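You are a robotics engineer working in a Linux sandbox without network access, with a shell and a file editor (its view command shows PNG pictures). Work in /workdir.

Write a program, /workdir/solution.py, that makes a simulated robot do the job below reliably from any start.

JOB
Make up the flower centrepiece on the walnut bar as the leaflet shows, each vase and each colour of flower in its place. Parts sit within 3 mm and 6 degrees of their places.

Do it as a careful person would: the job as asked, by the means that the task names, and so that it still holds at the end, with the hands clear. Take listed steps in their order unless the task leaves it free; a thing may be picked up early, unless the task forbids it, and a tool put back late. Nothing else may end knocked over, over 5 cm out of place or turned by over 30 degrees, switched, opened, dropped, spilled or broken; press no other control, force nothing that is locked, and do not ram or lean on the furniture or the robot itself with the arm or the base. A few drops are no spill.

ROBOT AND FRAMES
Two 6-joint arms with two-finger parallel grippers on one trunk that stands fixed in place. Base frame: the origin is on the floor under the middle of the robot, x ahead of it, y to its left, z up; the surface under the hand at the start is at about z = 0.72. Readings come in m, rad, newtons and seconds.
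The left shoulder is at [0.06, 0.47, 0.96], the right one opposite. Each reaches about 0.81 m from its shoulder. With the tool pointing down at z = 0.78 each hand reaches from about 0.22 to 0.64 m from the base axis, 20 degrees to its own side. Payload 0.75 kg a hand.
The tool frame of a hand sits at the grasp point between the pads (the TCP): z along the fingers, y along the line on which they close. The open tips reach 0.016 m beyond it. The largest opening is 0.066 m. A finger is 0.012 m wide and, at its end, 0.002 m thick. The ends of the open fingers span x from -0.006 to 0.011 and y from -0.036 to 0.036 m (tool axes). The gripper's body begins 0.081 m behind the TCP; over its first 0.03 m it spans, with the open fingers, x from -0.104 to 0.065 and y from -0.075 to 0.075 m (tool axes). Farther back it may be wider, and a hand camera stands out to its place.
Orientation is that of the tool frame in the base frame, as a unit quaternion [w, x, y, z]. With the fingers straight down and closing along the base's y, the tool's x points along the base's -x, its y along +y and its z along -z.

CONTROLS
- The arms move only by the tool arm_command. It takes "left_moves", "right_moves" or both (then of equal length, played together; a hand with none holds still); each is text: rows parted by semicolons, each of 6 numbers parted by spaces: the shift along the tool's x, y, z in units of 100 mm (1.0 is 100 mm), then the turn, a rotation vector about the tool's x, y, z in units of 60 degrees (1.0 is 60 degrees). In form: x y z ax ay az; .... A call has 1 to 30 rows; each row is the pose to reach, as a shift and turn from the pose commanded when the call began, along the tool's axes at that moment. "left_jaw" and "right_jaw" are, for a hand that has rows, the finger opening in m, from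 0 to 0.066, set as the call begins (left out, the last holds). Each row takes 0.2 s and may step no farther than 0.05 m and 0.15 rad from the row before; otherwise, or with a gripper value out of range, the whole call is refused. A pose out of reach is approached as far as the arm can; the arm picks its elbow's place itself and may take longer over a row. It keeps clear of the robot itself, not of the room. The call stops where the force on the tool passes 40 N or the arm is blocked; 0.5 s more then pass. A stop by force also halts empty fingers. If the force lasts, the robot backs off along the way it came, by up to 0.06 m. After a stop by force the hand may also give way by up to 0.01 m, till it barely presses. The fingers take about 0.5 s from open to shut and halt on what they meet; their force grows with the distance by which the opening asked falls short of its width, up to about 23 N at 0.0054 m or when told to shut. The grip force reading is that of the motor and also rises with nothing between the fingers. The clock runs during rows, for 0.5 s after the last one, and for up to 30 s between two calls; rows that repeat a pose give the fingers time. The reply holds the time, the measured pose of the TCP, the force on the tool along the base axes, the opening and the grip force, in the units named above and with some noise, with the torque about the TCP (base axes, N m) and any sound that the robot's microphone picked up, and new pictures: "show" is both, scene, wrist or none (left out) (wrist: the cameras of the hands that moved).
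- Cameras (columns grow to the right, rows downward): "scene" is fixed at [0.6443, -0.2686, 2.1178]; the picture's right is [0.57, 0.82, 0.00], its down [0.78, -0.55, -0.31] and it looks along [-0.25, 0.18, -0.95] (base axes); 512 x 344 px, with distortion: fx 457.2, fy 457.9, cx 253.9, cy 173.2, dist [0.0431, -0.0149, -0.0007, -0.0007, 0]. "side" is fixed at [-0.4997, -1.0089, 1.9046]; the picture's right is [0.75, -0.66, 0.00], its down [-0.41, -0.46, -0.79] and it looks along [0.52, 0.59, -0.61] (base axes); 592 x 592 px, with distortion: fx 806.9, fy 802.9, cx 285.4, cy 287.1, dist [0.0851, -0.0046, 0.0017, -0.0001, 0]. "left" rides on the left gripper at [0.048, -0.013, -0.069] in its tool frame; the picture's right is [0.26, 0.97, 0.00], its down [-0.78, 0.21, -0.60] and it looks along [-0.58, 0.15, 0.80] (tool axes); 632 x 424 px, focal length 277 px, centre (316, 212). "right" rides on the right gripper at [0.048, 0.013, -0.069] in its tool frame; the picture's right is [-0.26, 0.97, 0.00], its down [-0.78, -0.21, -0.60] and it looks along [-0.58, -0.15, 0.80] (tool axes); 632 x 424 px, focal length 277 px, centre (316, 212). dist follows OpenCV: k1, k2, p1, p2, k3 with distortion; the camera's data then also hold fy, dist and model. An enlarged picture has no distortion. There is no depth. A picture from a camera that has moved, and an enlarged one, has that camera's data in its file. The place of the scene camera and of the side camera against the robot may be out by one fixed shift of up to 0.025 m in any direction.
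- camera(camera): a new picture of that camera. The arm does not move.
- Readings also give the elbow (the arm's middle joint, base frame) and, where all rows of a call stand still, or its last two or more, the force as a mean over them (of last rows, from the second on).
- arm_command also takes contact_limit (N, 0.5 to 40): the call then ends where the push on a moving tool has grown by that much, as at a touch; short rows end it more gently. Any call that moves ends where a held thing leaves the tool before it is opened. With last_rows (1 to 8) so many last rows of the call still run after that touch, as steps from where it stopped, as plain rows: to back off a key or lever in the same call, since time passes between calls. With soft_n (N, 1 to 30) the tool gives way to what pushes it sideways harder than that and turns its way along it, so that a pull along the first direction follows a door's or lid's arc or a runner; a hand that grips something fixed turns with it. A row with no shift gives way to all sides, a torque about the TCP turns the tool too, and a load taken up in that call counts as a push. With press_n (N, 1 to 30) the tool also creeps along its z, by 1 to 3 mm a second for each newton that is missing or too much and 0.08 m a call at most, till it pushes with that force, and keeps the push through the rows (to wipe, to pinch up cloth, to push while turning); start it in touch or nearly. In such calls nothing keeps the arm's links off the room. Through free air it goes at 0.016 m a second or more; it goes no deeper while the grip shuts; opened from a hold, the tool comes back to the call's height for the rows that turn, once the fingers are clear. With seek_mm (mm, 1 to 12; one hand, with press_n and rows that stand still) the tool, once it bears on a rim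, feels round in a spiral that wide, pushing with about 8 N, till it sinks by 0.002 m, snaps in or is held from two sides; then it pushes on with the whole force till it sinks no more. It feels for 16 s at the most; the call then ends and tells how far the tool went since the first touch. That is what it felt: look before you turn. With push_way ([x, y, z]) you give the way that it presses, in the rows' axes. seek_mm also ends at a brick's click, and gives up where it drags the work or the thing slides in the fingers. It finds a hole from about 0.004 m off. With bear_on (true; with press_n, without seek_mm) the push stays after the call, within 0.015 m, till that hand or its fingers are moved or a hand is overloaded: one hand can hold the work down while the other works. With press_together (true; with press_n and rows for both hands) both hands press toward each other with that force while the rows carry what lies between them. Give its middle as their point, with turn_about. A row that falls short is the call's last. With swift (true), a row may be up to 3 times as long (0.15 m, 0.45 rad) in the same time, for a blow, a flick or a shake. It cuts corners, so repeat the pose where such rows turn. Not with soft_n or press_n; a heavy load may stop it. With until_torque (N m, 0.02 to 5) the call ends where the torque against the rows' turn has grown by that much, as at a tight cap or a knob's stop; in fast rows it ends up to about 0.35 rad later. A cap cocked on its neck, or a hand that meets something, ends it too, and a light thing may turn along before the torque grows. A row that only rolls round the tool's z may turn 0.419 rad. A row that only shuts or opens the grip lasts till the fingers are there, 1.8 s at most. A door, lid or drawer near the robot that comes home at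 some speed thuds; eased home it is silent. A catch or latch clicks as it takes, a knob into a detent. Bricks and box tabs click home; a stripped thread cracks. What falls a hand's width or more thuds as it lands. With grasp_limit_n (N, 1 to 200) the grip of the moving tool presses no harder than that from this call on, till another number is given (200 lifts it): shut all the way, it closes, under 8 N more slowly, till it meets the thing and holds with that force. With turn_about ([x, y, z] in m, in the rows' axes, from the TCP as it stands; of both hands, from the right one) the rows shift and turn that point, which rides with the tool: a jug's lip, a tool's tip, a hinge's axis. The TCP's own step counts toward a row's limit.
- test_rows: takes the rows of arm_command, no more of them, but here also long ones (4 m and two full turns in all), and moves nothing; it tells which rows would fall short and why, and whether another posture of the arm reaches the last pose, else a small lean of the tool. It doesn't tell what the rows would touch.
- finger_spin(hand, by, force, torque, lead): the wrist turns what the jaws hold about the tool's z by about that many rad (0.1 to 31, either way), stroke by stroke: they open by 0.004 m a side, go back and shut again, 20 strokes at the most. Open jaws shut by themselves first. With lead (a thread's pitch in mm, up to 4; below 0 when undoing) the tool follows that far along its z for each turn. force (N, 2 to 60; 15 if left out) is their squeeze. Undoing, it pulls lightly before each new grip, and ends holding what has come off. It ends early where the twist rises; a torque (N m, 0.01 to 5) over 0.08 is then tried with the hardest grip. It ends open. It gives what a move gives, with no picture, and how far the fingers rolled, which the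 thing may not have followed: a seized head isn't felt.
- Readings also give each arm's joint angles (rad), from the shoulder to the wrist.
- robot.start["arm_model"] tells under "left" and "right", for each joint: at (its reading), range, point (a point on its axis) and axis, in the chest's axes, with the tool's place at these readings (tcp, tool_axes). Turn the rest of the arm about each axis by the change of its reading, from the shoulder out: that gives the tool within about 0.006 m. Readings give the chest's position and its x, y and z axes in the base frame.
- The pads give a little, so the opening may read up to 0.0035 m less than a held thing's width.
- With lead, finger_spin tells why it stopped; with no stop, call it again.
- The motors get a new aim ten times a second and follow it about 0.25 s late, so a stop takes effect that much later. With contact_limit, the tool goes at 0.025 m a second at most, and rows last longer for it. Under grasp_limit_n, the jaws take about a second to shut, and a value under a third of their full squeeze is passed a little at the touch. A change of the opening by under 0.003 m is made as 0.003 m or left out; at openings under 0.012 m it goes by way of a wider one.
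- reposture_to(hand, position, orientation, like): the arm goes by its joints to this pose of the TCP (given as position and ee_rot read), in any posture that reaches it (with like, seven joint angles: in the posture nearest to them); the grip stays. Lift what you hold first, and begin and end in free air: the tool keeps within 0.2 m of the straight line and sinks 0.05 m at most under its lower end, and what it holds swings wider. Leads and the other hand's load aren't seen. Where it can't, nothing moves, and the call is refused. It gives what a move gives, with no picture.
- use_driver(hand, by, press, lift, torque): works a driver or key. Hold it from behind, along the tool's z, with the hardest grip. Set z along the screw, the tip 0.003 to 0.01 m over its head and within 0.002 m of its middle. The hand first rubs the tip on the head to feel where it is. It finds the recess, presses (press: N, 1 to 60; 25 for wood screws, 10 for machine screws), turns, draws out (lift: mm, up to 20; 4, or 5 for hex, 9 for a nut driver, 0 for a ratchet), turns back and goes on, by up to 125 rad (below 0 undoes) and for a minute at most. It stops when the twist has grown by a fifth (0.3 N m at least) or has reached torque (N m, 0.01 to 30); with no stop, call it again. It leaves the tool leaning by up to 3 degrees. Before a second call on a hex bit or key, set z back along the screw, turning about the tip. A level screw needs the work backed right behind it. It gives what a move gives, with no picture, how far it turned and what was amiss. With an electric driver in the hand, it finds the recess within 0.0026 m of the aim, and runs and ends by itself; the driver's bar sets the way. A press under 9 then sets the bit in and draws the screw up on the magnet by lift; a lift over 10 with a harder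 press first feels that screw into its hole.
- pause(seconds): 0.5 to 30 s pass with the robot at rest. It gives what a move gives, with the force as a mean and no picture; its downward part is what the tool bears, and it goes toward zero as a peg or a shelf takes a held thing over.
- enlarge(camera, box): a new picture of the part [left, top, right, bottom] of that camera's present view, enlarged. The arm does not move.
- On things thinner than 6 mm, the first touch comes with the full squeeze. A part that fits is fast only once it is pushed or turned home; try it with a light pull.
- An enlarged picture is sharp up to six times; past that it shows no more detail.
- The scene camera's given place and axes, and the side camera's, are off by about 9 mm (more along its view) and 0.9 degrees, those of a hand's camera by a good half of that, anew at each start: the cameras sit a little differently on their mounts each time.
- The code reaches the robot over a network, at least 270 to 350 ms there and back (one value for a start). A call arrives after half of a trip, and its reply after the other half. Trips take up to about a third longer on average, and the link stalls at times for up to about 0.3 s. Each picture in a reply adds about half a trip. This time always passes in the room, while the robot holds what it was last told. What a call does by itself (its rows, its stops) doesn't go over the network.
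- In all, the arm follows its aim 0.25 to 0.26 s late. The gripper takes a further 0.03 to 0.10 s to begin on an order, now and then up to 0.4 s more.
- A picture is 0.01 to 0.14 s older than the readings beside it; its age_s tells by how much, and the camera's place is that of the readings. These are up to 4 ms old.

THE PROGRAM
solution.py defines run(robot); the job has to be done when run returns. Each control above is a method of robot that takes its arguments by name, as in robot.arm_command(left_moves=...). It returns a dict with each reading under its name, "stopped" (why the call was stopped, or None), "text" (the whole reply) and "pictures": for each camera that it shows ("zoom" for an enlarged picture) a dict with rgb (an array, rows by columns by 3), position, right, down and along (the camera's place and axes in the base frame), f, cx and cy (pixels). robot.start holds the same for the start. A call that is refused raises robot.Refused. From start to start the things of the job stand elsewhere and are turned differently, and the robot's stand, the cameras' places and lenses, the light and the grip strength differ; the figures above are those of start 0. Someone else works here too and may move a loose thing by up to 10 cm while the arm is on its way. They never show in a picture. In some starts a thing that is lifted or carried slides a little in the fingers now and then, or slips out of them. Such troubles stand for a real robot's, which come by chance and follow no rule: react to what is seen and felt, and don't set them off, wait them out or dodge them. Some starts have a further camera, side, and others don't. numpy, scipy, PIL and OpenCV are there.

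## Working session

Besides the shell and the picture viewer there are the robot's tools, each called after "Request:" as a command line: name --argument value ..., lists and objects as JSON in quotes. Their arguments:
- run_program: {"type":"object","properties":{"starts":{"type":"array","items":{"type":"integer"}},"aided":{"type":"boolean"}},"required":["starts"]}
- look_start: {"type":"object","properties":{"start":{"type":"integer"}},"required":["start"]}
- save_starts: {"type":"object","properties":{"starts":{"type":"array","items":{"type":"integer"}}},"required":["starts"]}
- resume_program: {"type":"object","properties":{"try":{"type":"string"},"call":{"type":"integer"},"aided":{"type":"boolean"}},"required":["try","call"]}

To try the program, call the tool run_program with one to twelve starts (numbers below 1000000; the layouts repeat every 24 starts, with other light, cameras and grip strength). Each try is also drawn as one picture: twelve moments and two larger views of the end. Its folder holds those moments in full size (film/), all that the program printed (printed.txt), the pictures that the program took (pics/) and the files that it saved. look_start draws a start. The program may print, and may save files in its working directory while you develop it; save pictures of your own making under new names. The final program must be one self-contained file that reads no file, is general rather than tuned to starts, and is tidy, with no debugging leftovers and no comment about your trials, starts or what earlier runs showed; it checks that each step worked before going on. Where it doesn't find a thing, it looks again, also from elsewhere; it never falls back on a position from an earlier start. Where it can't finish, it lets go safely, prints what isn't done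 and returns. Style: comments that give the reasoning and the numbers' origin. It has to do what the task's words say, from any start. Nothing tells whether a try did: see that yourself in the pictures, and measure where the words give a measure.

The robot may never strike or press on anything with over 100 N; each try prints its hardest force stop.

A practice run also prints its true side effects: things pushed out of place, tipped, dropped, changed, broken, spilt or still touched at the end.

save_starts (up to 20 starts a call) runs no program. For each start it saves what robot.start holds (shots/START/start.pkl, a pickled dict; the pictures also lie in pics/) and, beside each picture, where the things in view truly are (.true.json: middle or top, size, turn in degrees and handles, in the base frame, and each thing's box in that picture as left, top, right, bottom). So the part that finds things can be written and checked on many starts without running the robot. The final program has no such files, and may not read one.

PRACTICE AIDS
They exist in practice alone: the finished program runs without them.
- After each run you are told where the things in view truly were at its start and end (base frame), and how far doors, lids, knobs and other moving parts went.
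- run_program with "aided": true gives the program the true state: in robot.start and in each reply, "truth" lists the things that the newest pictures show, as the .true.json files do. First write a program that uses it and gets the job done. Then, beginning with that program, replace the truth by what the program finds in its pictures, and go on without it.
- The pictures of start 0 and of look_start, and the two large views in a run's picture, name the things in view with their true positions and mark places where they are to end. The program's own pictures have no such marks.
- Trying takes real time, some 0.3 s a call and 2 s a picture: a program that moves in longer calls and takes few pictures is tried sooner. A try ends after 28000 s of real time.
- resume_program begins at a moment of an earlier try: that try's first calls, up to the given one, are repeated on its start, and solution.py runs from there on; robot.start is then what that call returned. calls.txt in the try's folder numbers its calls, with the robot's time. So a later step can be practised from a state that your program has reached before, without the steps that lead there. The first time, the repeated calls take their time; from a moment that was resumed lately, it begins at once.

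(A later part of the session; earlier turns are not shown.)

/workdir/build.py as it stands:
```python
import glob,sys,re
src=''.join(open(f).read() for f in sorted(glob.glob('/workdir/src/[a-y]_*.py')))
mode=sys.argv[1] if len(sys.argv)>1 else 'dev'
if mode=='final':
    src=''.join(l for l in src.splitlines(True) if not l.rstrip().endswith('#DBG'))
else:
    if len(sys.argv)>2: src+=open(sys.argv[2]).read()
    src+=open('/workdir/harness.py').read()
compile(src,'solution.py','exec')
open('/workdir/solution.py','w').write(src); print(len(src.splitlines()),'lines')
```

```bash
cd /workdir && cat src/j_skills.py | tail -n +291
```

```text
    def let_go(self, arm):
        """Open wider than planned where there is room, and back off."""
        solids = self.things(arm.held) + arm_solids(self.other(arm))
        path = arm.way_back(BACK_OFF)[::2]
        least = min(clearance(arm, path, arm.grasp.release, solids).min() - 0.0005, 0.005)
        widths = np.minimum(arm.grasp.release + np.array([0.012, 0.008, 0.004, 0]), JAW_MAX)
        arm.held = None
        self.back_off(arm, next(width for width in widths if clearance(arm, path, width, solids).min() > least))

    @staticmethod
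    def set_down(arm, level):
        """Lower the held part till its foot bears lightly on that level: 2 mm on is about 0.3 N."""
        drop = arm.carried().foot[2] - level + 0.002
        arm.follow(arm.shifted(arm.grasp.foot, np.linspace(0.2, 1, 5)[:, None] * -drop * UP, (0, 1, 1)), free=False)

    def stand_down(self, arm, goal, heading):
        """Stand the held part on the table."""
        part = arm.held
        self.bring_over(arm, goal, heading)
        arm.glide(*arm.grasp.pose(goal.foot + 0.005 * UP, heading), 0.004)
        arm.home_in(*arm.grasp.pose(goal.foot + 0.005 * UP, heading), 0.002, arm.grasp.foot, 4)
        self.set_down(arm, TABLE)
        note("stood", (1000 * (arm.carried().foot - goal.foot)).round(1), np.degrees(part.axis[:2]).round(1))  #DBG
        self.let_go(arm)
        part.foot[2], part.axis = TABLE, UP

    def insert(self, arm, goal, heading, lean):
        """Put the held vase, cup or tealight into its hole.

        The play is less than the arm's own scatter.  So the part is leant, its low edge is dipped
        into the hole a little short of the far wall and slid against that wall with about 1 N;
        the rim centres it and it drops in.  Only then is it stood upright and lowered.
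        """
        part, grasp = arm.held, arm.grasp
        way = np.sign(lean) * unit((goal.foot - arm.shoulder) * [1, 1, 0])
        axis = unit(UP + abs(lean) * way)
        depth = LOWERED[part.kind]
        self.bring_over(arm, goal, heading, axis)

        def mouth():
            return self.seat(part.kind, goal.place).foot + goal.sunk * UP

        def state(tag):  #DBG
            F = turn(2, arm.q[0])  #DBG
            note(tag, (1000 * (arm.carried().foot - mouth()) @ F).round(1), np.degrees(part.axis @ F)[:2].round(1))  #DBG
        note("insert", part.kind, goal.place, arm.side, lean, arm.q.round(2))  #DBG
        for _ in range(5):
            arm.glide(*grasp.pose(mouth() + 0.006 * UP - 0.0025 * way, heading, axis), 0.004)
            if self.check_grip(arm, goal.place):
                raise Replan()
            arm.home_in(*grasp.pose(mouth() + 0.005 * UP - 0.0025 * way, heading, axis), [0.001, 0.0005, 0.002],
                        grasp.foot, 14)
            state("home")  #DBG
            down = (mouth()[2] - min(LOWERED[part.kind] + 0.0015, 0.0065) - arm.carried().foot[2]) * UP
            shifts = [share * down for share in (0.2, 0.4, 0.6, 0.8, 1, 1)]
            shifts += [down + slide * way for slide in np.linspace(0.0006, 0.006, 10)]
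            arm.follow(arm.shifted(grasp.foot, shifts, (0, 1, 1)), free=False)
            state("slid")  #DBG
            if (mouth() - arm.carried().foot)[2] > 0.002:
                if part.kind == "tealight":
                    depth = self.ease_back(arm, mouth() + 0.001 * way)
                else:
                    arm.glide(*grasp.pose(mouth() - depth * UP, heading), 0.003, free=False)
                state("upright")  #DBG
                part.sunk = (mouth() - arm.carried().foot)[2]
                self.check_grip(arm, goal.place)
                state("seen")  #DBG
                off = arm.carried().foot - mouth()
                most_off, most_tilt, least_tip = IN_RECESS if part.kind == "tealight" else IN_SOCKET
                if (off[2] < -0.4 * depth and norm(off[:2]) < most_off and part.axis[2] > np.cos(most_tilt)
                        and arm.lowest_tip() - mouth()[2] > least_tip):
                    note("inserted", part.kind, goal.place, _)  #DBG
                    return
            self.draw_out(arm, mouth()[2])
        raise Setback("the %s would not go in" % part.kind)

    @staticmethod
    def ease_back(arm, mouth):
        """Leave a tealight leaning in the mouth of its cup.  It lies down by itself, but a fingertip
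        under the rim would wedge in the cup.  Returns how deep it is to be."""
        depth = min(LOWERED["tealight"], arm.lowest_tip() - arm.carried().foot[2] - 0.0035)
        for _ in range(3):
            back = mouth - depth * UP - arm.carried().foot
            arm.follow(arm.shifted(arm.grasp.foot, [back / 2, back], (0, 1, 1)), free=False)
            if arm.lowest_tip() > mouth[2] + 0.0025:
                break
        return depth

    def plant(self, arm, goal, heading):
        """Put the held flower's stem into its vase."""
        self.bring_over(arm, goal, heading)
        note("insert", "flower", goal.place, arm.side, 0, arm.q.round(2))  #DBG
        arm.glide(*arm.grasp.pose(self.seat("flower", goal.place).foot + (BORE_DEPTH + 0.008) * UP, heading), 0.004)
        if self.check_grip(arm, goal.place):
            raise Replan()
        mouth = self.seat("flower", goal.place).foot + BORE_DEPTH * UP
        arm.home_in(*arm.grasp.pose(mouth + 0.006 * UP, heading), 0.0015, arm.grasp.foot, 6)
        self.poise(arm, goal, heading)

    def reseat(self, part, grasp, heading):
        """Take hold of a flower that leans too much, and poise it anew without drawing it out."""
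        goal = self.seat("flower", part.place)
        note("NB reseat", part.place, grasp.name, np.degrees(heading).round())  #DBG
        self.come_near(part, grasp, heading)
        self.stand_by(grasp, goal, heading)
        if not self.judge(part, self.both_views(grasp.arm, goal), 0):
            self.locate(part, [grasp.arm.look()], [part])
        self.close_on(part, grasp, heading)
        part.place = None
        self.poise(grasp.arm, goal, heading)

    def poise(self, arm, goal, heading):
        """Hold the flower in its vase as it is to be let go, its foot 1 mm over the bottom."""
        part, grasp = arm.held, arm.grasp
        # Were it to lean toward a pad, it would follow that pad and roll off it round the rim.
        way = turn(2, heading)[:, 0]
        axis = unit(UP + FLOWER_LEAN * np.sign(way @ goal.axis) * way)

        def bottom():
            return self.seat("flower", goal.place).foot

        def state(tag):  #DBG
            note(tag, (1000 * (arm.carried().foot - bottom()) @ self.bar.axes).round(1), np.degrees(part.axis @ self.bar.axes)[:2].round(1))  #DBG
        inside, part.sunk = part.sunk > 0, BORE_DEPTH - 0.006
        for left in range(4, -1, -1):
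            arm.glide(*grasp.pose(bottom() + 0.006 * UP + 0.05 * axis * [1, 1, 0], heading, axis), 0.005)
            self.check_grip(arm, goal.place)
            state("lowered")  #DBG
            off, lean = arm.carried().foot - bottom(), part.axis * [1, 1, 0]
            if norm(off[:2]) > 0.007 or off[2] > 0.02:
                if inside:  # it is jammed or measured wrongly, and a jammed stem would draw the vase out with it
                    break
                self.draw_out(arm, bottom()[2] + BORE_DEPTH)
                raise Setback("the stem missed the vase")
            inside = True
            # The wrist does not set the lean to better than 0.01, so the foot is placed to suit it.
            if abs(norm(lean) - FLOWER_LEAN) < 0.011 or not left:
                tcp, axes = arm.pose()
                shift = min(STEM_AT_RIM - BORE_DEPTH * norm(lean), 0.002) * unit(lean) + 0.001 * UP - off
                if arm.home_in(tcp + shift, axes, 0.0007, grasp.foot, 16):
                    break
        state("home")  #DBG
        note("inserted", part.kind, goal.place, 0)  #DBG

    @staticmethod
    def draw_out(arm, level):
        """Raise the held part along its axis till its foot is clear over that level."""
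        part = arm.carried()
        tcp, axes = arm.pose()
        part.sunk = 0.0
        arm.glide(tcp + max(level + 0.008 - part.foot[2], 0.002) * part.axis, axes, 0.004, free=False)

    def judge(self, part, views, most_tilt):
        """Measure a part that was left at its place, and note whether it sits as it should.

        Tells whether it could be made out.
        """
        views = self.align(views, part.place, part)
        goal = self.seat(part.kind, part.place)
        part.sunk, spread = goal.sunk, [0.002, 0.002, 0.002, 0.05, 0.05]
        if part.kind == "flower":
            seen = self.measure(self.find_in_vase(views, part), views, [0.002, 0.002, 0.0007, 0.05, 0.05])
        else:
            seen = self.measure(part.at(goal.foot, UP), views, spread)
            if seen.share < 0.7:  # it may have caught on the rim
                rises = grid([0], [0], np.arange(0, goal.sunk + 0.001, 0.001))
                found = self.search_tips(views, part.at(goal.foot, UP), 0, 0.24, rises)
                seen = better(seen, self.measure(found, views, spread))
        off, tilt = seen.part.foot - goal.foot, angle_between(seen.part.axis, UP)
        clear = seen.share > 0.6 and seen.doubt < CLEAR_TILT and norm(off[:2]) < STEM_PLAY + 0.002
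        note("END" if clear else "unclear", part.kind, part.place, (1000 * off @ self.bar.axes).round(1), np.degrees(seen.part.axis @ self.bar.axes)[:2].round(1), seen.share)  #DBG
        if clear:
            # The job allows 3 mm; a part that has caught on something stands higher than that.
            part.seated = abs(off[2]) < 0.0025 and norm(off[:2]) < 0.003 and tilt < np.radians(most_tilt)
            now = goal if part.seated and part.kind != "flower" else seen.part
            part.foot, part.axis = now.foot, now.axis
        return clear

    def inspect(self, parts, most_tilt):
        """Judge placed parts with both hands' cameras, from the front left and the front right.

        The hands stay where they are as long as all looks well from there.  A part that cannot be
        made out from three pairs of places is taken to be lost.
        """
        in_position = False
        for index in sorted({part.place for part in parts}, key=lambda index: (index < 7, index)):
            here = [part for part in parts if part.place == index]
            middle = self.bar.socket(index) + (max(part.top[2] for part in here) - BAR_TOP) / 2 * UP
            for stance in [None] * in_position + [(0.7, 0.55), (0.5, 0.35), (0.95, 0.75)]:
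                if stance:
                    targets, (aside, slope) = np.vstack([around(part) for part in here]), stance
                    for arm in self.arms:
                        self.watch(arm, targets, self.bar.ahead - aside * arm.out, slope)
                views = [arm.look(middle, 2 * (middle[2] - BAR_TOP) + 0.08) for arm in self.arms]
                here = [part for part in here if not (self.judge(part, views, most_tilt) and (part.seated or stance))]
                if not here:
                    break
            in_position = True
            for part in here:
                note("NB gone", part.kind, part.place)  #DBG
                part.seated, part.lost = False, True
            if here:  # what it stood in may have gone with it
                self.inspect([part for part in self.parts if part.place == index and not part.lost], most_tilt)

    def hand_over(self, giver, spot, heading, grasp):
        """Pass the held part to the other hand, in the air, where it lies as spot does."""
        part, taker = giver.held, grasp.arm
        pose = giver.grasp.pose(spot.foot, heading, spot.axis)
        self.travel(giver, giver.solve(*pose))
        self.watch(taker, around(giver.carried()), bearing_of(pose[1][:, 1]), 0.35)
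        if self.check_grip(giver):
            raise Replan()
        giver.home_in(*giver.grasp.pose(spot.foot, heading, spot.axis), 0.004, tries=2)
        solids = self.things(part) + giver.grasp.solids(part, heading)
        merit, heading = best_heading(grasp.merits(part, grasp.opening, solids))
        note("hand over", merit, grasp.name, giver.grasp.name, spot.axis.round(1))  #DBG
        if merit < 0:
            raise Setback("no room to take the %s over" % part.kind)
        side_view = taker.look()
        self.come_near(part, grasp, heading)
        if self.check_grip(giver, more=[side_view]):
            raise Replan()
        self.close_on(part, grasp, heading)
        self.let_go(giver)
```

```bash
cd /workdir && cat src/k_job.py | head -280
```

```text
# ------------------------------------------------------------------------------------- the job

# The tilt in degrees at which a part is set anew.  The job allows 6, but a flower's foot creeps, so
# that its tilt grows by a twentieth in 100 s.
FRESH_TILT, LAST_TILTS = 4.4, (5.2, 5.2, 5.4, 5.4, 5.6, 5.6, 6.0)
# Beyond this distance from the shoulder, few grips can still reach a socket.
EASY_REACH, MOST_PULL = 0.71, 0.042
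MOST_SETBACKS = 12  # at one step
NAMES = {"tall": "tall vase", "short": "short vase", "cup": "candle cup", "flower": "{} flower"}
Option = collections.namedtuple("Option", "merit grasp heading lean")
# With a spot, the part is first stood down there or, with the giver's heading too, handed over there.
Plan = collections.namedtuple("Plan", "merit part taking leaving spot heading", defaults=[0.0] + [None] * 5)


def best_of(*plans):
    return max(plans, key=lambda plan: plan.merit)


class Job(Worker):
    """What to do next, by which plan, and what to do when that fails."""

    def __init__(self, robot):
        super().__init__(robot)
        self.table = None  # an outline within which there surely is table
        self.blame = collections.Counter()  # for the part at hand: what has been tried in vain
        self.trying, self.bar_at_first = None, None
        self.upset = self.informed = False  # whether the last move ended in a Setback, or in a Replan
        self.in_order = None  # the last view from above in which no part was missing
        self.lost = []  # the missing parts, as they were last known
        self.blanks = []  # where a fallen part has been looked for
        self.unsure = []  # parts that were put in their places but could not be made out there
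        # A fit or a search also fails, for want of points, on a picture that shows nothing of use.
        self.troubles = (Setback, robot.Refused, ValueError, IndexError, cv2.error)

    def first_sight(self):
        """The bar as the scene camera shows it, or else a hand from high over everything."""
        bar = spot_bar(self.camera.look())
        for arm in self.arms:
            if bar is None:
                arm.follow(arm.swing(arm.q, arm.solve(np.array([0.31, 0.05 * arm.out, 1.02]), tool_axes(0, 0.2))))
                bar = spot_bar(arm.look())
                arm.follow(arm.swing(arm.q, arm.parked()))
        if bar is None:
            raise Setback("the bar is not to be seen")
        return bar

    def prepare(self):
        """Find the bar, calibrate the arms and the cameras on it, and take stock."""
        for arm in self.arms:
            arm.settle_at(arm.parked())
        calibration = Calibration(self.arms, self.first_sight())
        self.bar = calibration.from_above()
        self.camera.calibrate(self.bar)
        self.survey()
        # Now that the obstacles are known, add the low and rolled postures that the work will need.
        sockets = self.bar.over_sockets()
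        for arm in self.arms:
            bearing = bearing_of(self.bar.top - arm.shoulder)
            for aside, slope in ((-1.4, 0.8), (-0.9, 0.35), (0, 0.35), (0.9, 0.35), (1.4, 0.8)):
                view = self.watch(arm, sockets, bearing + aside * arm.out, slope)
                calibration.add(view, self.hidden_from(view, self.bar))
            self.park(arm)
        self.bar = calibration.settle()
        self.bar_at_first = self.bar.top
        self.camera.calibrate(self.bar)
        # The table's edges are not known, but it surely lies between the things that stand on it.
        corners = [self.bar.top + self.bar.axes @ (BAR_HALF * [x, y, 0]) for x in (-1, 1) for y in (-1, 1)]
        feet = [part.foot + part.radius * out for part in self.parts for out in ring(8)]
        self.table = cv2.convexHull(np.array(corners + feet, np.float32)[:, :2].copy())

    def holder(self):
        return next((arm for arm in self.arms if arm.held), None)

    def find_bar(self):
        """Check from above that the bar is where it was; if it does not show there, look for it all
        over, and at last with a free hand."""
        before = self.bar
        for anywhere in (False, True):
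            bar = spot_bar(self.camera.look(), self.bar.filled) if anywhere else self.bar
            if bar:
                self.set_bar(bar)
                view = self.camera.look(bar.top, 0.42)
                sights = [Sight(lambda x, m=model: (view, m(x)), range(3), self.hidden_from(view, thing))
                          for thing, model in self.bar_models(self.parts)]
                agreed, shown, x, _ = fit_near_or_far(sights, firm([0.005, 0.005, 0.02]))
                note("find_bar" if not anywhere else "NB bar moved", agreed, shown, (1000 * x).round(1))  #DBG
                if agreed > 0.5 * shown:
                    if anywhere or norm(x * [1, 1, 0.15]) > 0.002:  # else the hands' measurement is better
                        self.set_bar(bar.moved(x))
                    return
        self.set_bar(before)
        arm = next(arm for arm in self.arms if not arm.held)
        note("NB bar by hand")  #DBG
        self.align([self.watch(arm, before.over_sockets(), before.ahead, 0.8)], MIDDLE_CUP, None)
        self.park(arm)

    def survey(self):
        """Look at the table from above with both arms out of the way."""
        self.park(*self.arms)
        self.find_bar()
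        self.lost += [part for part in self.parts if part.lost]
        known = [part for part in self.parts if not part.lost and (part.place is not None or part.stray)]
        loose = [part.top for part in self.parts if part not in known]
        for points in [loose] * bool(loose) + [None]:
            view = self.camera.overview(self.bar, points)
            self.block = spot_block(view, self.bar) or self.block
            self.leaflet = self.leaflet or spot_leaflet(view, self.bar)
            self.parts = known + self.upright_in(view, known)
            if not missing(self.parts):
                self.in_order, self.lost, self.blanks = view, [], []
                break
        self.set_bar(self.bar)
        note("survey", points is None, len(self.parts), dict(collections.Counter(p.colour or p.kind for p in self.parts if p.place is None)))  #DBG
        self.view = view  #DBG
        if missing(self.parts) and self.table is not None:
            for kind, colour in missing(self.parts):
                self.hunt(Part(kind, UP, colour=colour), view)
            self.park(*self.arms)

    def upright_in(self, view, known):
        return spot_parts(view, self.bar, self.block, self.leaflet, known, self.missed)

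    def hunt(self, part, overview):
        """Look for a part that does not stand on the table: in its place if it was last known there,
        then wherever something new or its colour shows, from above and at last to the hands."""
        note("NB hunt", part.kind, part.colour)  #DBG
        lost = [other for other in self.lost if (other.kind, other.colour) == (part.kind, part.colour)]
        for kind, colour, index in self.to_do():
            seat = self.seat(kind, index)
            seat.colour = colour
            if any((other.kind, other.colour) == (kind, colour) and norm((seat.foot - other.foot)[:2]) < 0.025
                   for other in lost) and not any((p.kind, p.place) == (kind, index) for p in self.parts):
                self.parts.append(seat)
                self.inspect([seat], FRESH_TILT)
                if not seat.lost:
                    return
                self.parts.remove(seat)
        for view in itertools.chain([overview], self.sweep() if self.setbacks > 1 else []):
            self.block = self.block or spot_block(view, self.bar)
            self.parts += self.upright_in(view, self.parts)
            if (part.kind, part.colour) not in missing(self.parts):
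                return
            masks = [turned_up(view, self.in_order, self.bar)] if self.in_order and view is overview else []
            ranked = [(rank, point) for mask in [coloured_like(view, part.kind, part.colour)] + masks
                      for rank, point in enumerate(spot_strays(view, mask, part, self.bar, self.things()))]
            for _ in ranked[:3]:  # first what both tests show, last what has been tried
                _, point = min(ranked, key=lambda r: r[0] - 3 * sum(norm(r[1] - other) < 0.02 for _, other in ranked)
                               + 9 * sum(norm(r[1] - other) < 0.008 for other in self.blanks))
                self.blanks.append(point)
                found = self.find_stray(part, view, point)
                if found:
                    found.stray = True
                    self.parts.append(found)
                    return
        for part in lost * (self.setbacks > 3):  # it is nowhere else, so the work goes on round it
            if (part.kind, part.colour, part.place) in self.to_do():
                part.lost, part.seated = False, True
                self.parts.append(part)
                self.unsure.append(part)
                return

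    def sweep(self):
        """Pictures of the whole table, piece by piece, by the hands' cameras."""
        for aside in (0.36, 0.12, -0.12, -0.36):
            arm = self.arms[int(aside < 0)]
            middle = np.array([self.bar.top[0] - 0.03, self.bar.top[1] + aside, TABLE])
            yield self.watch(arm, middle + 0.17 * ring(8), 0.0, 1.0)

    def draw_bar_near(self):
        """If the far sockets are at the end of the arms' reach, pull the bar nearer by the wall
        before its middle cup socket, but by well under the 0.05 that things may be moved."""
        bar, way = self.bar, -self.bar.axes[:, 1]
        far = max(min(norm((bar.socket(index) - arm.shoulder)[:2]) for arm in self.arms) for index in range(7))
        pull = min((far - EASY_REACH) / 0.8, MOST_PULL - norm(bar.top - self.bar_at_first))
        front = bar.top + grid(np.linspace(-1, 1, 40), [-1], [-1]) * BAR_HALF @ bar.axes.T
        while pull > 0 and nearest(self.things(bar), front + pull * way).min() < 0.018:
            pull -= 0.002
        if pull < 0.015:
            return
        ways = []
        for arm, pitch in itertools.product(self.arms, np.radians([20, 30, 40, 50])):
            axes = tool_axes(bar.place[2] + np.pi * (arm.out < 0), pitch)
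            tips = bar.top + 0.0547 * way - 0.009 * UP + 0.007 * unit(axes[:, 2] * [1, 1, 0])
            tcp = tips - axes @ [FINGER_MIDDLE, 0, FINGER_TIP]
            q = np.array([arm.solve(tcp + shift, axes) for shift in (0, 0.03 * UP, pull * way / 2, pull * way)])
            if clearance(arm, q, 0.03, self.things(bar)).min() > 0.003:
                ways.append((min(arm.room(q).min(), 0.2) - 0.3 * pitch, arm, tcp, axes))
        _, arm, tcp, axes = max(ways, key=lambda w: w[0], default=(0, None, None, None))
        if arm is None or arm.room(arm.solve(tcp, axes)) < 0:
            return
        self.travel(arm, arm.solve(tcp + 0.03 * UP, axes), jaw=0.03)
        self.align([arm.look()], MIDDLE_CUP, None)
        tcp = tcp + self.bar.top - bar.top
        arm.glide(tcp, axes, 0.005)
        arm.home_in(tcp, axes, 0.0015)
        arm.set_jaw(0)
        note("NB pull", arm.side, pull, arm.width, (1000 * (arm.pose()[0] - tcp)).round(1))  #DBG
        # The soft arm lags behind its aim, but with a long lead the bar would stick and then jump.
        # The hand lifts a little, and twists against the turn that the waist's giving way brings.
        for lead in (0, 0.007, 0.013) * (0.007 < arm.width < 0.018):
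            miss = tcp + pull * way - arm.pose()[0]
            note("pulling", (1000 * miss).round(1), arm.width)  #DBG
            if miss @ way > 0.004:
                aside = np.clip(miss @ bar.axes[:, 0], -lead, lead) * bar.axes[:, 0]
                twisted = turn(2, -0.1 * arm.out) @ axes
                arm.glide(tcp + (pull + lead) * way + aside + 0.005 * UP, twisted, 0.003, free=False)
        arm.follow([arm.q], free=False)
        arm.set_jaw(0.03)
        self.set_bar(self.bar.moved(np.r_[(arm.pose()[0] - tcp)[:2], 0]))
        arm.glide(arm.pose()[0] + 0.03 * UP, axes)
        self.survey()
        note("NB pulled", (1000 * (self.bar.place - bar.place)).round(1))  #DBG
        if norm(self.bar.top - bar.top) < pull - 0.012:
            raise Setback("the bar has not come along")

    def options(self, part, grasps, leaving, *without):
        """The ways of taking a part, or of leaving it there, the best first."""
        holder = self.holder()
        if holder and part is holder.held:
            return [Option(1.0, grasp, None, 0.0) for grasp in grasps if grasp is holder.grasp]
        solids = self.things(part, holder and holder.held, *without)
        lean, planting = 0.0, leaving and part.place is not None and part.kind == "flower"
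        if leaving and part.place is not None:
            lean, depth = LEAN[part.kind], LOWERED[part.kind]
            part = part.at(part.foot + (part.sunk - depth) * UP, part.axis)
            part.sunk = depth
        found = []
        for grasp in grasps:
            # Leaning inward needs less reach, but the part drops in less surely.
            for sign, worth in ((1, 1.0), (-1, 0.6))[:1 + bool(lean)]:
                merit, heading = best_heading(grasp.merits(part, grasp.release if leaving else grasp.opening, solids,
                                                           sign * lean, self.bar.ahead if planting else None))
                if merit > 0:
                    found.append(Option(worth * self.worth(grasp, planting) * merit, grasp, heading, sign * lean))
                if merit > 0.6:
                    break
        return sorted(found, key=lambda option: -option.merit)

    def worth(self, grasp, planting):
        """Less for a grasp that has failed, and for pads that are to leave a stem, as they often flick it."""
        return grasp.worth * 0.75 ** self.blame[grasp.name] * (0.55 if planting and grasp.by_stem else 1.0)

    def grasps(self, part):
        """The grasps to be had at once: the one that a hand has on the part, or else all."""
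        holder = self.holder()
        return [holder.grasp] if holder else grasps_for(self.arms, part.kind, part.stray)

    def in_place(self, part):
        """The best way of taking a flower in its vase that also suits leaving it there."""
        solids, best = self.things(part), Option(0.0, None, None, 0.0)
        leaning, upright = copy.copy(part), self.seat("flower", part.place)
        leaning.sunk = upright.sunk = 0.0
        for grasp in self.grasps(part):
            merit, heading = best_heading(np.minimum(grasp.merits(leaning, grasp.opening, solids) * 1.5,
                                                     grasp.merits(upright, grasp.release, solids, 0.0, self.bar.ahead)))
            best = best_of(best, Option(merit * self.worth(grasp, True), grasp, heading, 0.0))
        return best

    def pair_up(self, parts, leavings):
        """The best part to take with a grasp that also suits one of the ways of leaving it."""
        best = Plan()
        for leaving, part in itertools.product(leavings, parts):
            if leaving.merit > best.merit + 0.03:
                for taking in self.options(part, [leaving.grasp], False):
                    best = best_of(best, Plan(min(leaving.merit, taking.merit + 0.1), part, taking, leaving))
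        return best

    def free_spots(self, part):
        """Places on the table that both arms reach, the roomiest and nearest first."""
        spots = grid(*workplace(self.bar, 0.01), [TABLE])
        spots = spots[[cv2.pointPolygonTest(self.table, tuple(spot[:2]), True) > 0.004 for spot in spots]]
        room = nearest(self.things(), spots + 0.008 * UP) - part.radius
        far = np.max([norm((spots - arm.shoulder)[:, :2]) for arm in self.arms], 0)
        merit = np.where(room > 0.012, np.minimum(room, 0.045) - 0.3 * far, -np.inf)
        while merit.max() > -np.inf:
            spot = spots[merit.argmax()]
            yield Part(part.kind, spot)
            merit[norm(spots - spot) < 0.025] = -np.inf
```

```bash
cd /workdir && cat src/k_job.py | tail -n +281
```

```text
    def by_table(self, parts, leavings):
        """A first leg to a place on the table from where one of the leavings can be reached."""
        best = Plan()
        for spot in itertools.islice(self.free_spots(parts[0]), 8):
            second = self.pair_up([spot], leavings).merit
            if second > best.merit:
                first = self.pair_up(parts, self.options(spot, self.grasps(parts[0]), True))
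                best = best_of(best, first._replace(merit=min(first.merit, second), spot=spot))
            if best.merit > 0.8 * min(leavings[0].merit, 0.8):
                break
        return best

    def meeting(self, part, giving, taking):
        """Where between the arms, which way round and with which heading of the giver a part is best
        passed.  Upright and low is best, if both arms can."""
        solids, spots = self.things(giving.arm.held), []
        for middle, axis in itertools.product(grid([0.36, 0.44, 0.29], [0], [0.865, 0.925]), grid(*[[-1, 0, 1]] * 3)):
            spot = part.at(middle - part.height / 2 * unit(axis), unit(axis))
            spot.sunk = 0.0
            room = min(giving.room(spot), taking.room(spot), 0.3) if axis.any() else 0
            if room > 0 and nearest(solids, part_points(spot)).min() > 0.025:
                spots.append((room + 0.1 * spot.axis[2] - 0.3 * middle[2], spot))
        best = (0, None, None)
        for _, spot in sorted(spots, key=lambda s: -s[0])[:10]:
            merit, heading = best_heading(giving.merits(spot, giving.release, solids))
            if merit > best[0]:
                merit = min(merit, taking.merits(spot, taking.opening, solids + giving.solids(spot, heading)).max())
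                best = max(best, (merit, spot, heading), key=lambda m: m[0])
            if best[0] > 0.6:
                break
        return best

    def by_hand(self, parts, leavings):
        """A first grasp on a part, from which the other hand can take it for one of the leavings."""
        plans = [Plan(min(leaving.merit, taking.merit + 0.1), part, taking, leaving)
                 for part in parts for taking in self.options(part, self.grasps(part), False)
                 for leaving in leavings if taking.grasp.arm is not leaving.grasp.arm
                 and abs(taking.grasp.height - leaving.grasp.height) > min(0.025, 0.4 * part.height)]
        best, met = Plan(), set()
        for plan in sorted(plans, key=lambda plan: -plan.merit - 0.2 * plan.taking.merit):
            key = plan.taking.grasp.name, plan.leaving.grasp.name
            if plan.merit > best.merit + 0.05 and key not in met and len(met) < 16:
                met.add(key)
                merit, spot, heading = self.meeting(plan.part, plan.taking.grasp, plan.leaving.grasp)
                if merit > 0:
                    best = best_of(best, plan._replace(merit=min(plan.merit, merit + 0.1), spot=spot, heading=heading))
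        return best

    def plan_for(self, parts, goal):
        """Straight to the goal, or else with a change of grip on the table or in the air."""
        holder, kind = self.holder(), goal.kind
        usual = grasps_for(self.arms, kind)
        leavings = self.options(goal, usual, True, *parts[:len(parts) == 1])
        if not leavings:
            return Plan()
        direct = self.pair_up(parts, self.options(goal, [holder.grasp], True) if holder else leavings)
        relay = Plan()
        if direct.merit < 0.6 * leavings[0].merit and kind != "flower":
            relay = self.by_table(parts, leavings)
        if max(direct.merit, relay.merit) < (0.6 if kind == "flower" else 0.3) * leavings[0].merit:
            relay = best_of(relay, self.by_hand(parts, leavings))
        if direct.merit == relay.merit == 0 and self.blame["relay"] < 4:  # a handier grip, to go on from there
            relay = self.by_hand(parts, [Option(grasp.worth, grasp, None, 0.0) for grasp in usual
                                         if grasp.by_stem or kind != "flower"])
        note("=== plan", kind, parts[0].colour, goal.place, "held" if holder else "free", leavings[0].merit, "direct", direct.merit, "relay", relay.merit)  #DBG
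        return direct if direct.merit >= 0.7 ** (1 + self.blame["relay"]) * relay.merit else relay

    def advance(self, kind, colour, index):
        """One move toward filling that socket: take a part, pass it on, or put it in."""
        snap("advance", self, kind, colour, index)  #DBG
        goal, holder = self.seat(kind, index), self.holder()
        alike = [part for part in self.parts if (part.kind, part.colour) == (kind, colour)]
        askew = [part for part in alike if part.place == index]
        free = [part for part in alike if part.place is None]
        fallen = [part for part in free if part.stray][:self.setbacks < 8]  # it may lie in the others' way
        parts = [holder.held] if holder else askew or fallen or free
        if not parts:
            raise Setback("no %s is to be seen" % kind)
        if askew and kind == "flower":
            option = self.in_place(askew[0])
            note("=== in place", option.merit)  #DBG
            if option.merit > 0.05:
                self.trying = option.grasp.name
                self.reseat(askew[0], option.grasp, option.heading)
                return self.hand_off(option.grasp.arm, goal)
        plan = self.plan_for(parts, goal)
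        if plan.merit == 0 and parts is fallen and not all(part.stray for part in free):  # or they in its way
            plan = self.plan_for([part for part in free if not part.stray], goal)
        if plan.merit == 0:
            self.clear_away(parts + [goal])
            raise Setback("no way to bring a %s to socket %d" % (kind, index + 1))
        self.trying = plan.taking.grasp.name
        if not holder:
            self.take(plan.part, plan.taking.grasp, plan.taking.heading)
        elif plan.spot is None:
            if kind == "flower":
                self.plant(holder, goal, plan.leaving.heading)
            else:
                self.insert(holder, goal, plan.leaving.heading, plan.leaving.lean)
            self.hand_off(holder, goal)
        else:
            if plan.heading is None:
                self.stand_down(holder, plan.spot, plan.leaving.heading)
            else:
                self.hand_over(holder, plan.spot, plan.heading, plan.leaving.grasp)
            self.blame["relay"] += 1

    def clear_away(self, wanted):
        """Move the held part, or else a fallen one that is among the wanted ones or near them, to a
        free place where there are more ways to take it."""
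        for part in self.parts:
            if part.stray and not self.holder() and nearest(wanted, part_points(part)).min() < 0.06:
                for option in self.options(part, self.grasps(part), False)[:1]:
                    self.take(part, option.grasp, option.heading)
        if self.holder():
            self.put_aside(self.holder())

    def hand_off(self, arm, goal):
        """Let go of a part at its place, and see whether it sits right."""
        part = arm.held
        part.place, part.sunk = goal.place, goal.sunk
        self.let_go(arm)
        self.set_bar(self.bar)
        # A flower that keeps leaning is left so for now; the review comes back to it.
        most_tilt = FRESH_TILT + 0.1 * self.blame["askew"] ** 2
        if not self.judge(part, self.both_views(arm, goal), most_tilt):
            self.inspect([part], most_tilt)
        self.blame["askew"] += 1
        if part.lost or not part.seated and part.kind != "flower":
            raise Setback("the %s does not sit right" % part.kind)
        if not part.seated:
            raise Replan()

    def to_do(self):
        """The kind, colour and socket of each part that is not yet seated, in the leaflet's order."""
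        done = [(part.kind, part.place) for part in self.parts if part.seated]
        return [(kind, colour, index) for kind, colour, places in STEPS for index in places
                if (kind, index) not in done]

    def recover(self):
        """After a setback: note a part that has left the fingers, and open them."""
        for arm in self.arms:
            if arm.held and arm.width < EMPTY:
                note("NB lost", arm.held.kind, arm.carried().foot.round(3), arm.width)  #DBG
                if not self.other(arm).held:
                    arm.carried().lost, arm.held.foot[2] = True, TABLE - 0.15  # it is no longer in the hand's way
                arm.held = None
                arm.set_jaw(arm.grasp.opening)

    def persist(self, action, done):
        """Repeat an action until done() says so, or raise the setback that is one too many."""
        self.blame.clear()
        self.setbacks, self.upset, self.informed = 0, False, False
        for _ in range(80):
            try:
                if self.upset:
                    self.recover()
                self.trying = None
                action()
                self.upset = self.informed = False
                if done():
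                    return
            except Replan:
                note("REPLAN")  #DBG
                self.upset, self.informed = False, True
            except self.troubles as setback:
                note("SETBACK", setback, "" if isinstance(setback, Setback) else "\nNB EXC " + _tb.format_exc())  #DBG
                self.blame[self.trying] += 1
                self.setbacks, self.upset, self.informed = self.setbacks + 1, True, False
                if self.setbacks > MOST_SETBACKS:
                    raise
        raise Setback("a part keeps sliding in the fingers")

    def fill(self, step):
        """Look again, as far as the last move calls for it, and make the next one."""
        if self.upset and self.setbacks % 6 == 0 and self.holder():  # start afresh with a new grip
            self.put_aside(self.holder())
        if self.holder():
            if self.upset:
                self.park(self.other(self.holder()))
                self.find_bar()
        elif not self.informed:
            self.survey()
        if [step] == self.to_do()[:1]:
            self.advance(*step)

    def review(self, most_tilt):
        """Look the work over.  A flower or tealight in its place vouches for what is under it."""
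        self.survey()
        topmost = [part for part in self.parts if part.seated and not part.mouth]
        self.inspect([part for part in topmost if part not in self.unsure], most_tilt)

    def work(self):
        """Fill the sockets in order and review the whole, till a review finds nothing amiss."""
        self.persist(self.prepare, lambda: True)
        dump(self)  #DBG
        self.persist(self.draw_bar_near, lambda: True)
        for most_tilt in LAST_TILTS:
            for _ in range(30):  # the twenty parts, and some to be put right
                for step in self.to_do()[:1]:
                    self.persist(lambda: self.fill(step), lambda: [step] != self.to_do()[:1])
            note("NB inspect")  #DBG
            self.persist(lambda: self.review(most_tilt), lambda: True)
            if not self.to_do():
                break

    def leave(self):
        """Stand down what is still held, as well as that goes, and take the hands away."""
        for arm in self.arms:
            for action in (self.recover, lambda: self.put_aside(arm), lambda: self.park(arm)):
                try:
                    action()
                except self.troubles as setback:
                    print("While leaving:", setback)

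    def put_aside(self, arm):
        """Set the held part down on a free place of the table, as nearly standing or lying as the
        hand can hold it there."""
        if not arm.held:
            return
        part, grasp, solids = arm.held, arm.grasp, self.things(arm.held)
        load = part_points(part.at(grasp.foot, grasp.axis))
        headings, pitches = grid(HEADINGS[::5], np.radians(np.arange(-60, 76, 5))).T
        axes = tool_axes(headings, pitches)
        rise = axes[:, 2] @ grasp.axis
        if part.kind == "flower":
            unrest = abs(rise - LYING_RISE)
        else:
            unrest = np.minimum(abs(rise) + 0.1, np.arccos(rise.clip(-1, 1)))
        ways = []
        for spot in itertools.islice(self.free_spots(part), 10):
            tcp = spot.foot - axes @ load.mean(0)
            tcp[:, 2] = TABLE + 0.002 - (axes[:, 2] @ load.T).min(1)
            q = arm.solve(tcp, axes)
            for i in np.flatnonzero(arm.room(q) > 0.05):
                ways.append((unrest[i] + 0.03 * abs(q[i] - arm.q).max(), tcp[i], axes[i]))
        for _, tcp, axes in sorted(ways, key=lambda way: way[0]):
            q = arm.solve(tcp + np.outer([0, 0.02], UP), np.array([axes, axes]))
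            hand_clear = clearance(arm, q, grasp.release, solids).min() > 0
            if hand_clear and nearest(solids, tcp + load @ axes.T).min() > 0.006:
                note("NB put aside", part.kind, tcp.round(3), (axes @ grasp.axis).round(2))  #DBG
                self.travel(arm, q[1])
                arm.glide(tcp, axes, 0.004, free=False)
                break
        arm.carried().lost = True
        self.let_go(arm)


def run(robot):
    """Do the job, end with empty hands clear of it, and say what is not done."""
    job = Job(robot)
    try:
        job.work()
    except job.troubles as setback:
        print("Given up:", setback)
    job.leave()
    unsure = [(part.kind, part.colour, part.place) for part in job.unsure]
    for state, steps in (("Not done", job.to_do()), ("Put there, but not seen there", unsure)):
        for kind, colour, index in steps:
            print("%s: the %s at socket %d." % (state, NAMES.get(kind, kind).format(colour), index + 1))
    if not job.to_do() and not unsure:
        print("The centrepiece is made up.")
```

```bash
cd /workdir && cp -r src src_034 && python3 build.py final && python3 ex/lint.py; grep -n -i -E "trial|start [0-9]|run [0-9]|earlier|debug|note\(|snap\(|dump\(|truth|open\(|pickle|TODO|fitted|was seen|showed|in practice" solution.py
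```

```text
2683 lines
unused local ranking row 1616
unused local ranking row 1618
undefined set()
no docstring: []
long []
blank runs []
121:# anywhere within a band.  Fitted to the readings, each as a fixed part and a part per metre of lever.
714:        trial = view.nudged(np.r_[0, 0, rise, 0, 0, roll])
715:        a, b = trial.project(light) + shifts, trial.project(dark) + shifts
719:            best = (score.max(), trial.project(dark) + shifts[score.argmax()])
722:        trials = [view.nudged(x + d).project(dark[keep]).ravel() for d in np.vstack([np.zeros(6), 1e-5 * np.eye(6)])]
723:        slope = (np.array(trials[1:]) - trials[0]).T / 1e-5
725:        x += np.linalg.solve(slope.T @ slope + hold, slope.T @ (best[1][keep].ravel() - trials[0]) - hold @ x)
729:# Each kind of part as fitted to pictures from two sides: its radius, its height, the radius of
767:        self.seated = False  # whether it was seen to sit there as it should
998:    """Both arms' calibrations (15 numbers each) and the bar's place (3), fitted to pictures of the bar."""
1738:        elif part.kind == "flower" and not part.stray:  # from above only its head was seen, and it leans by 3 degrees
```

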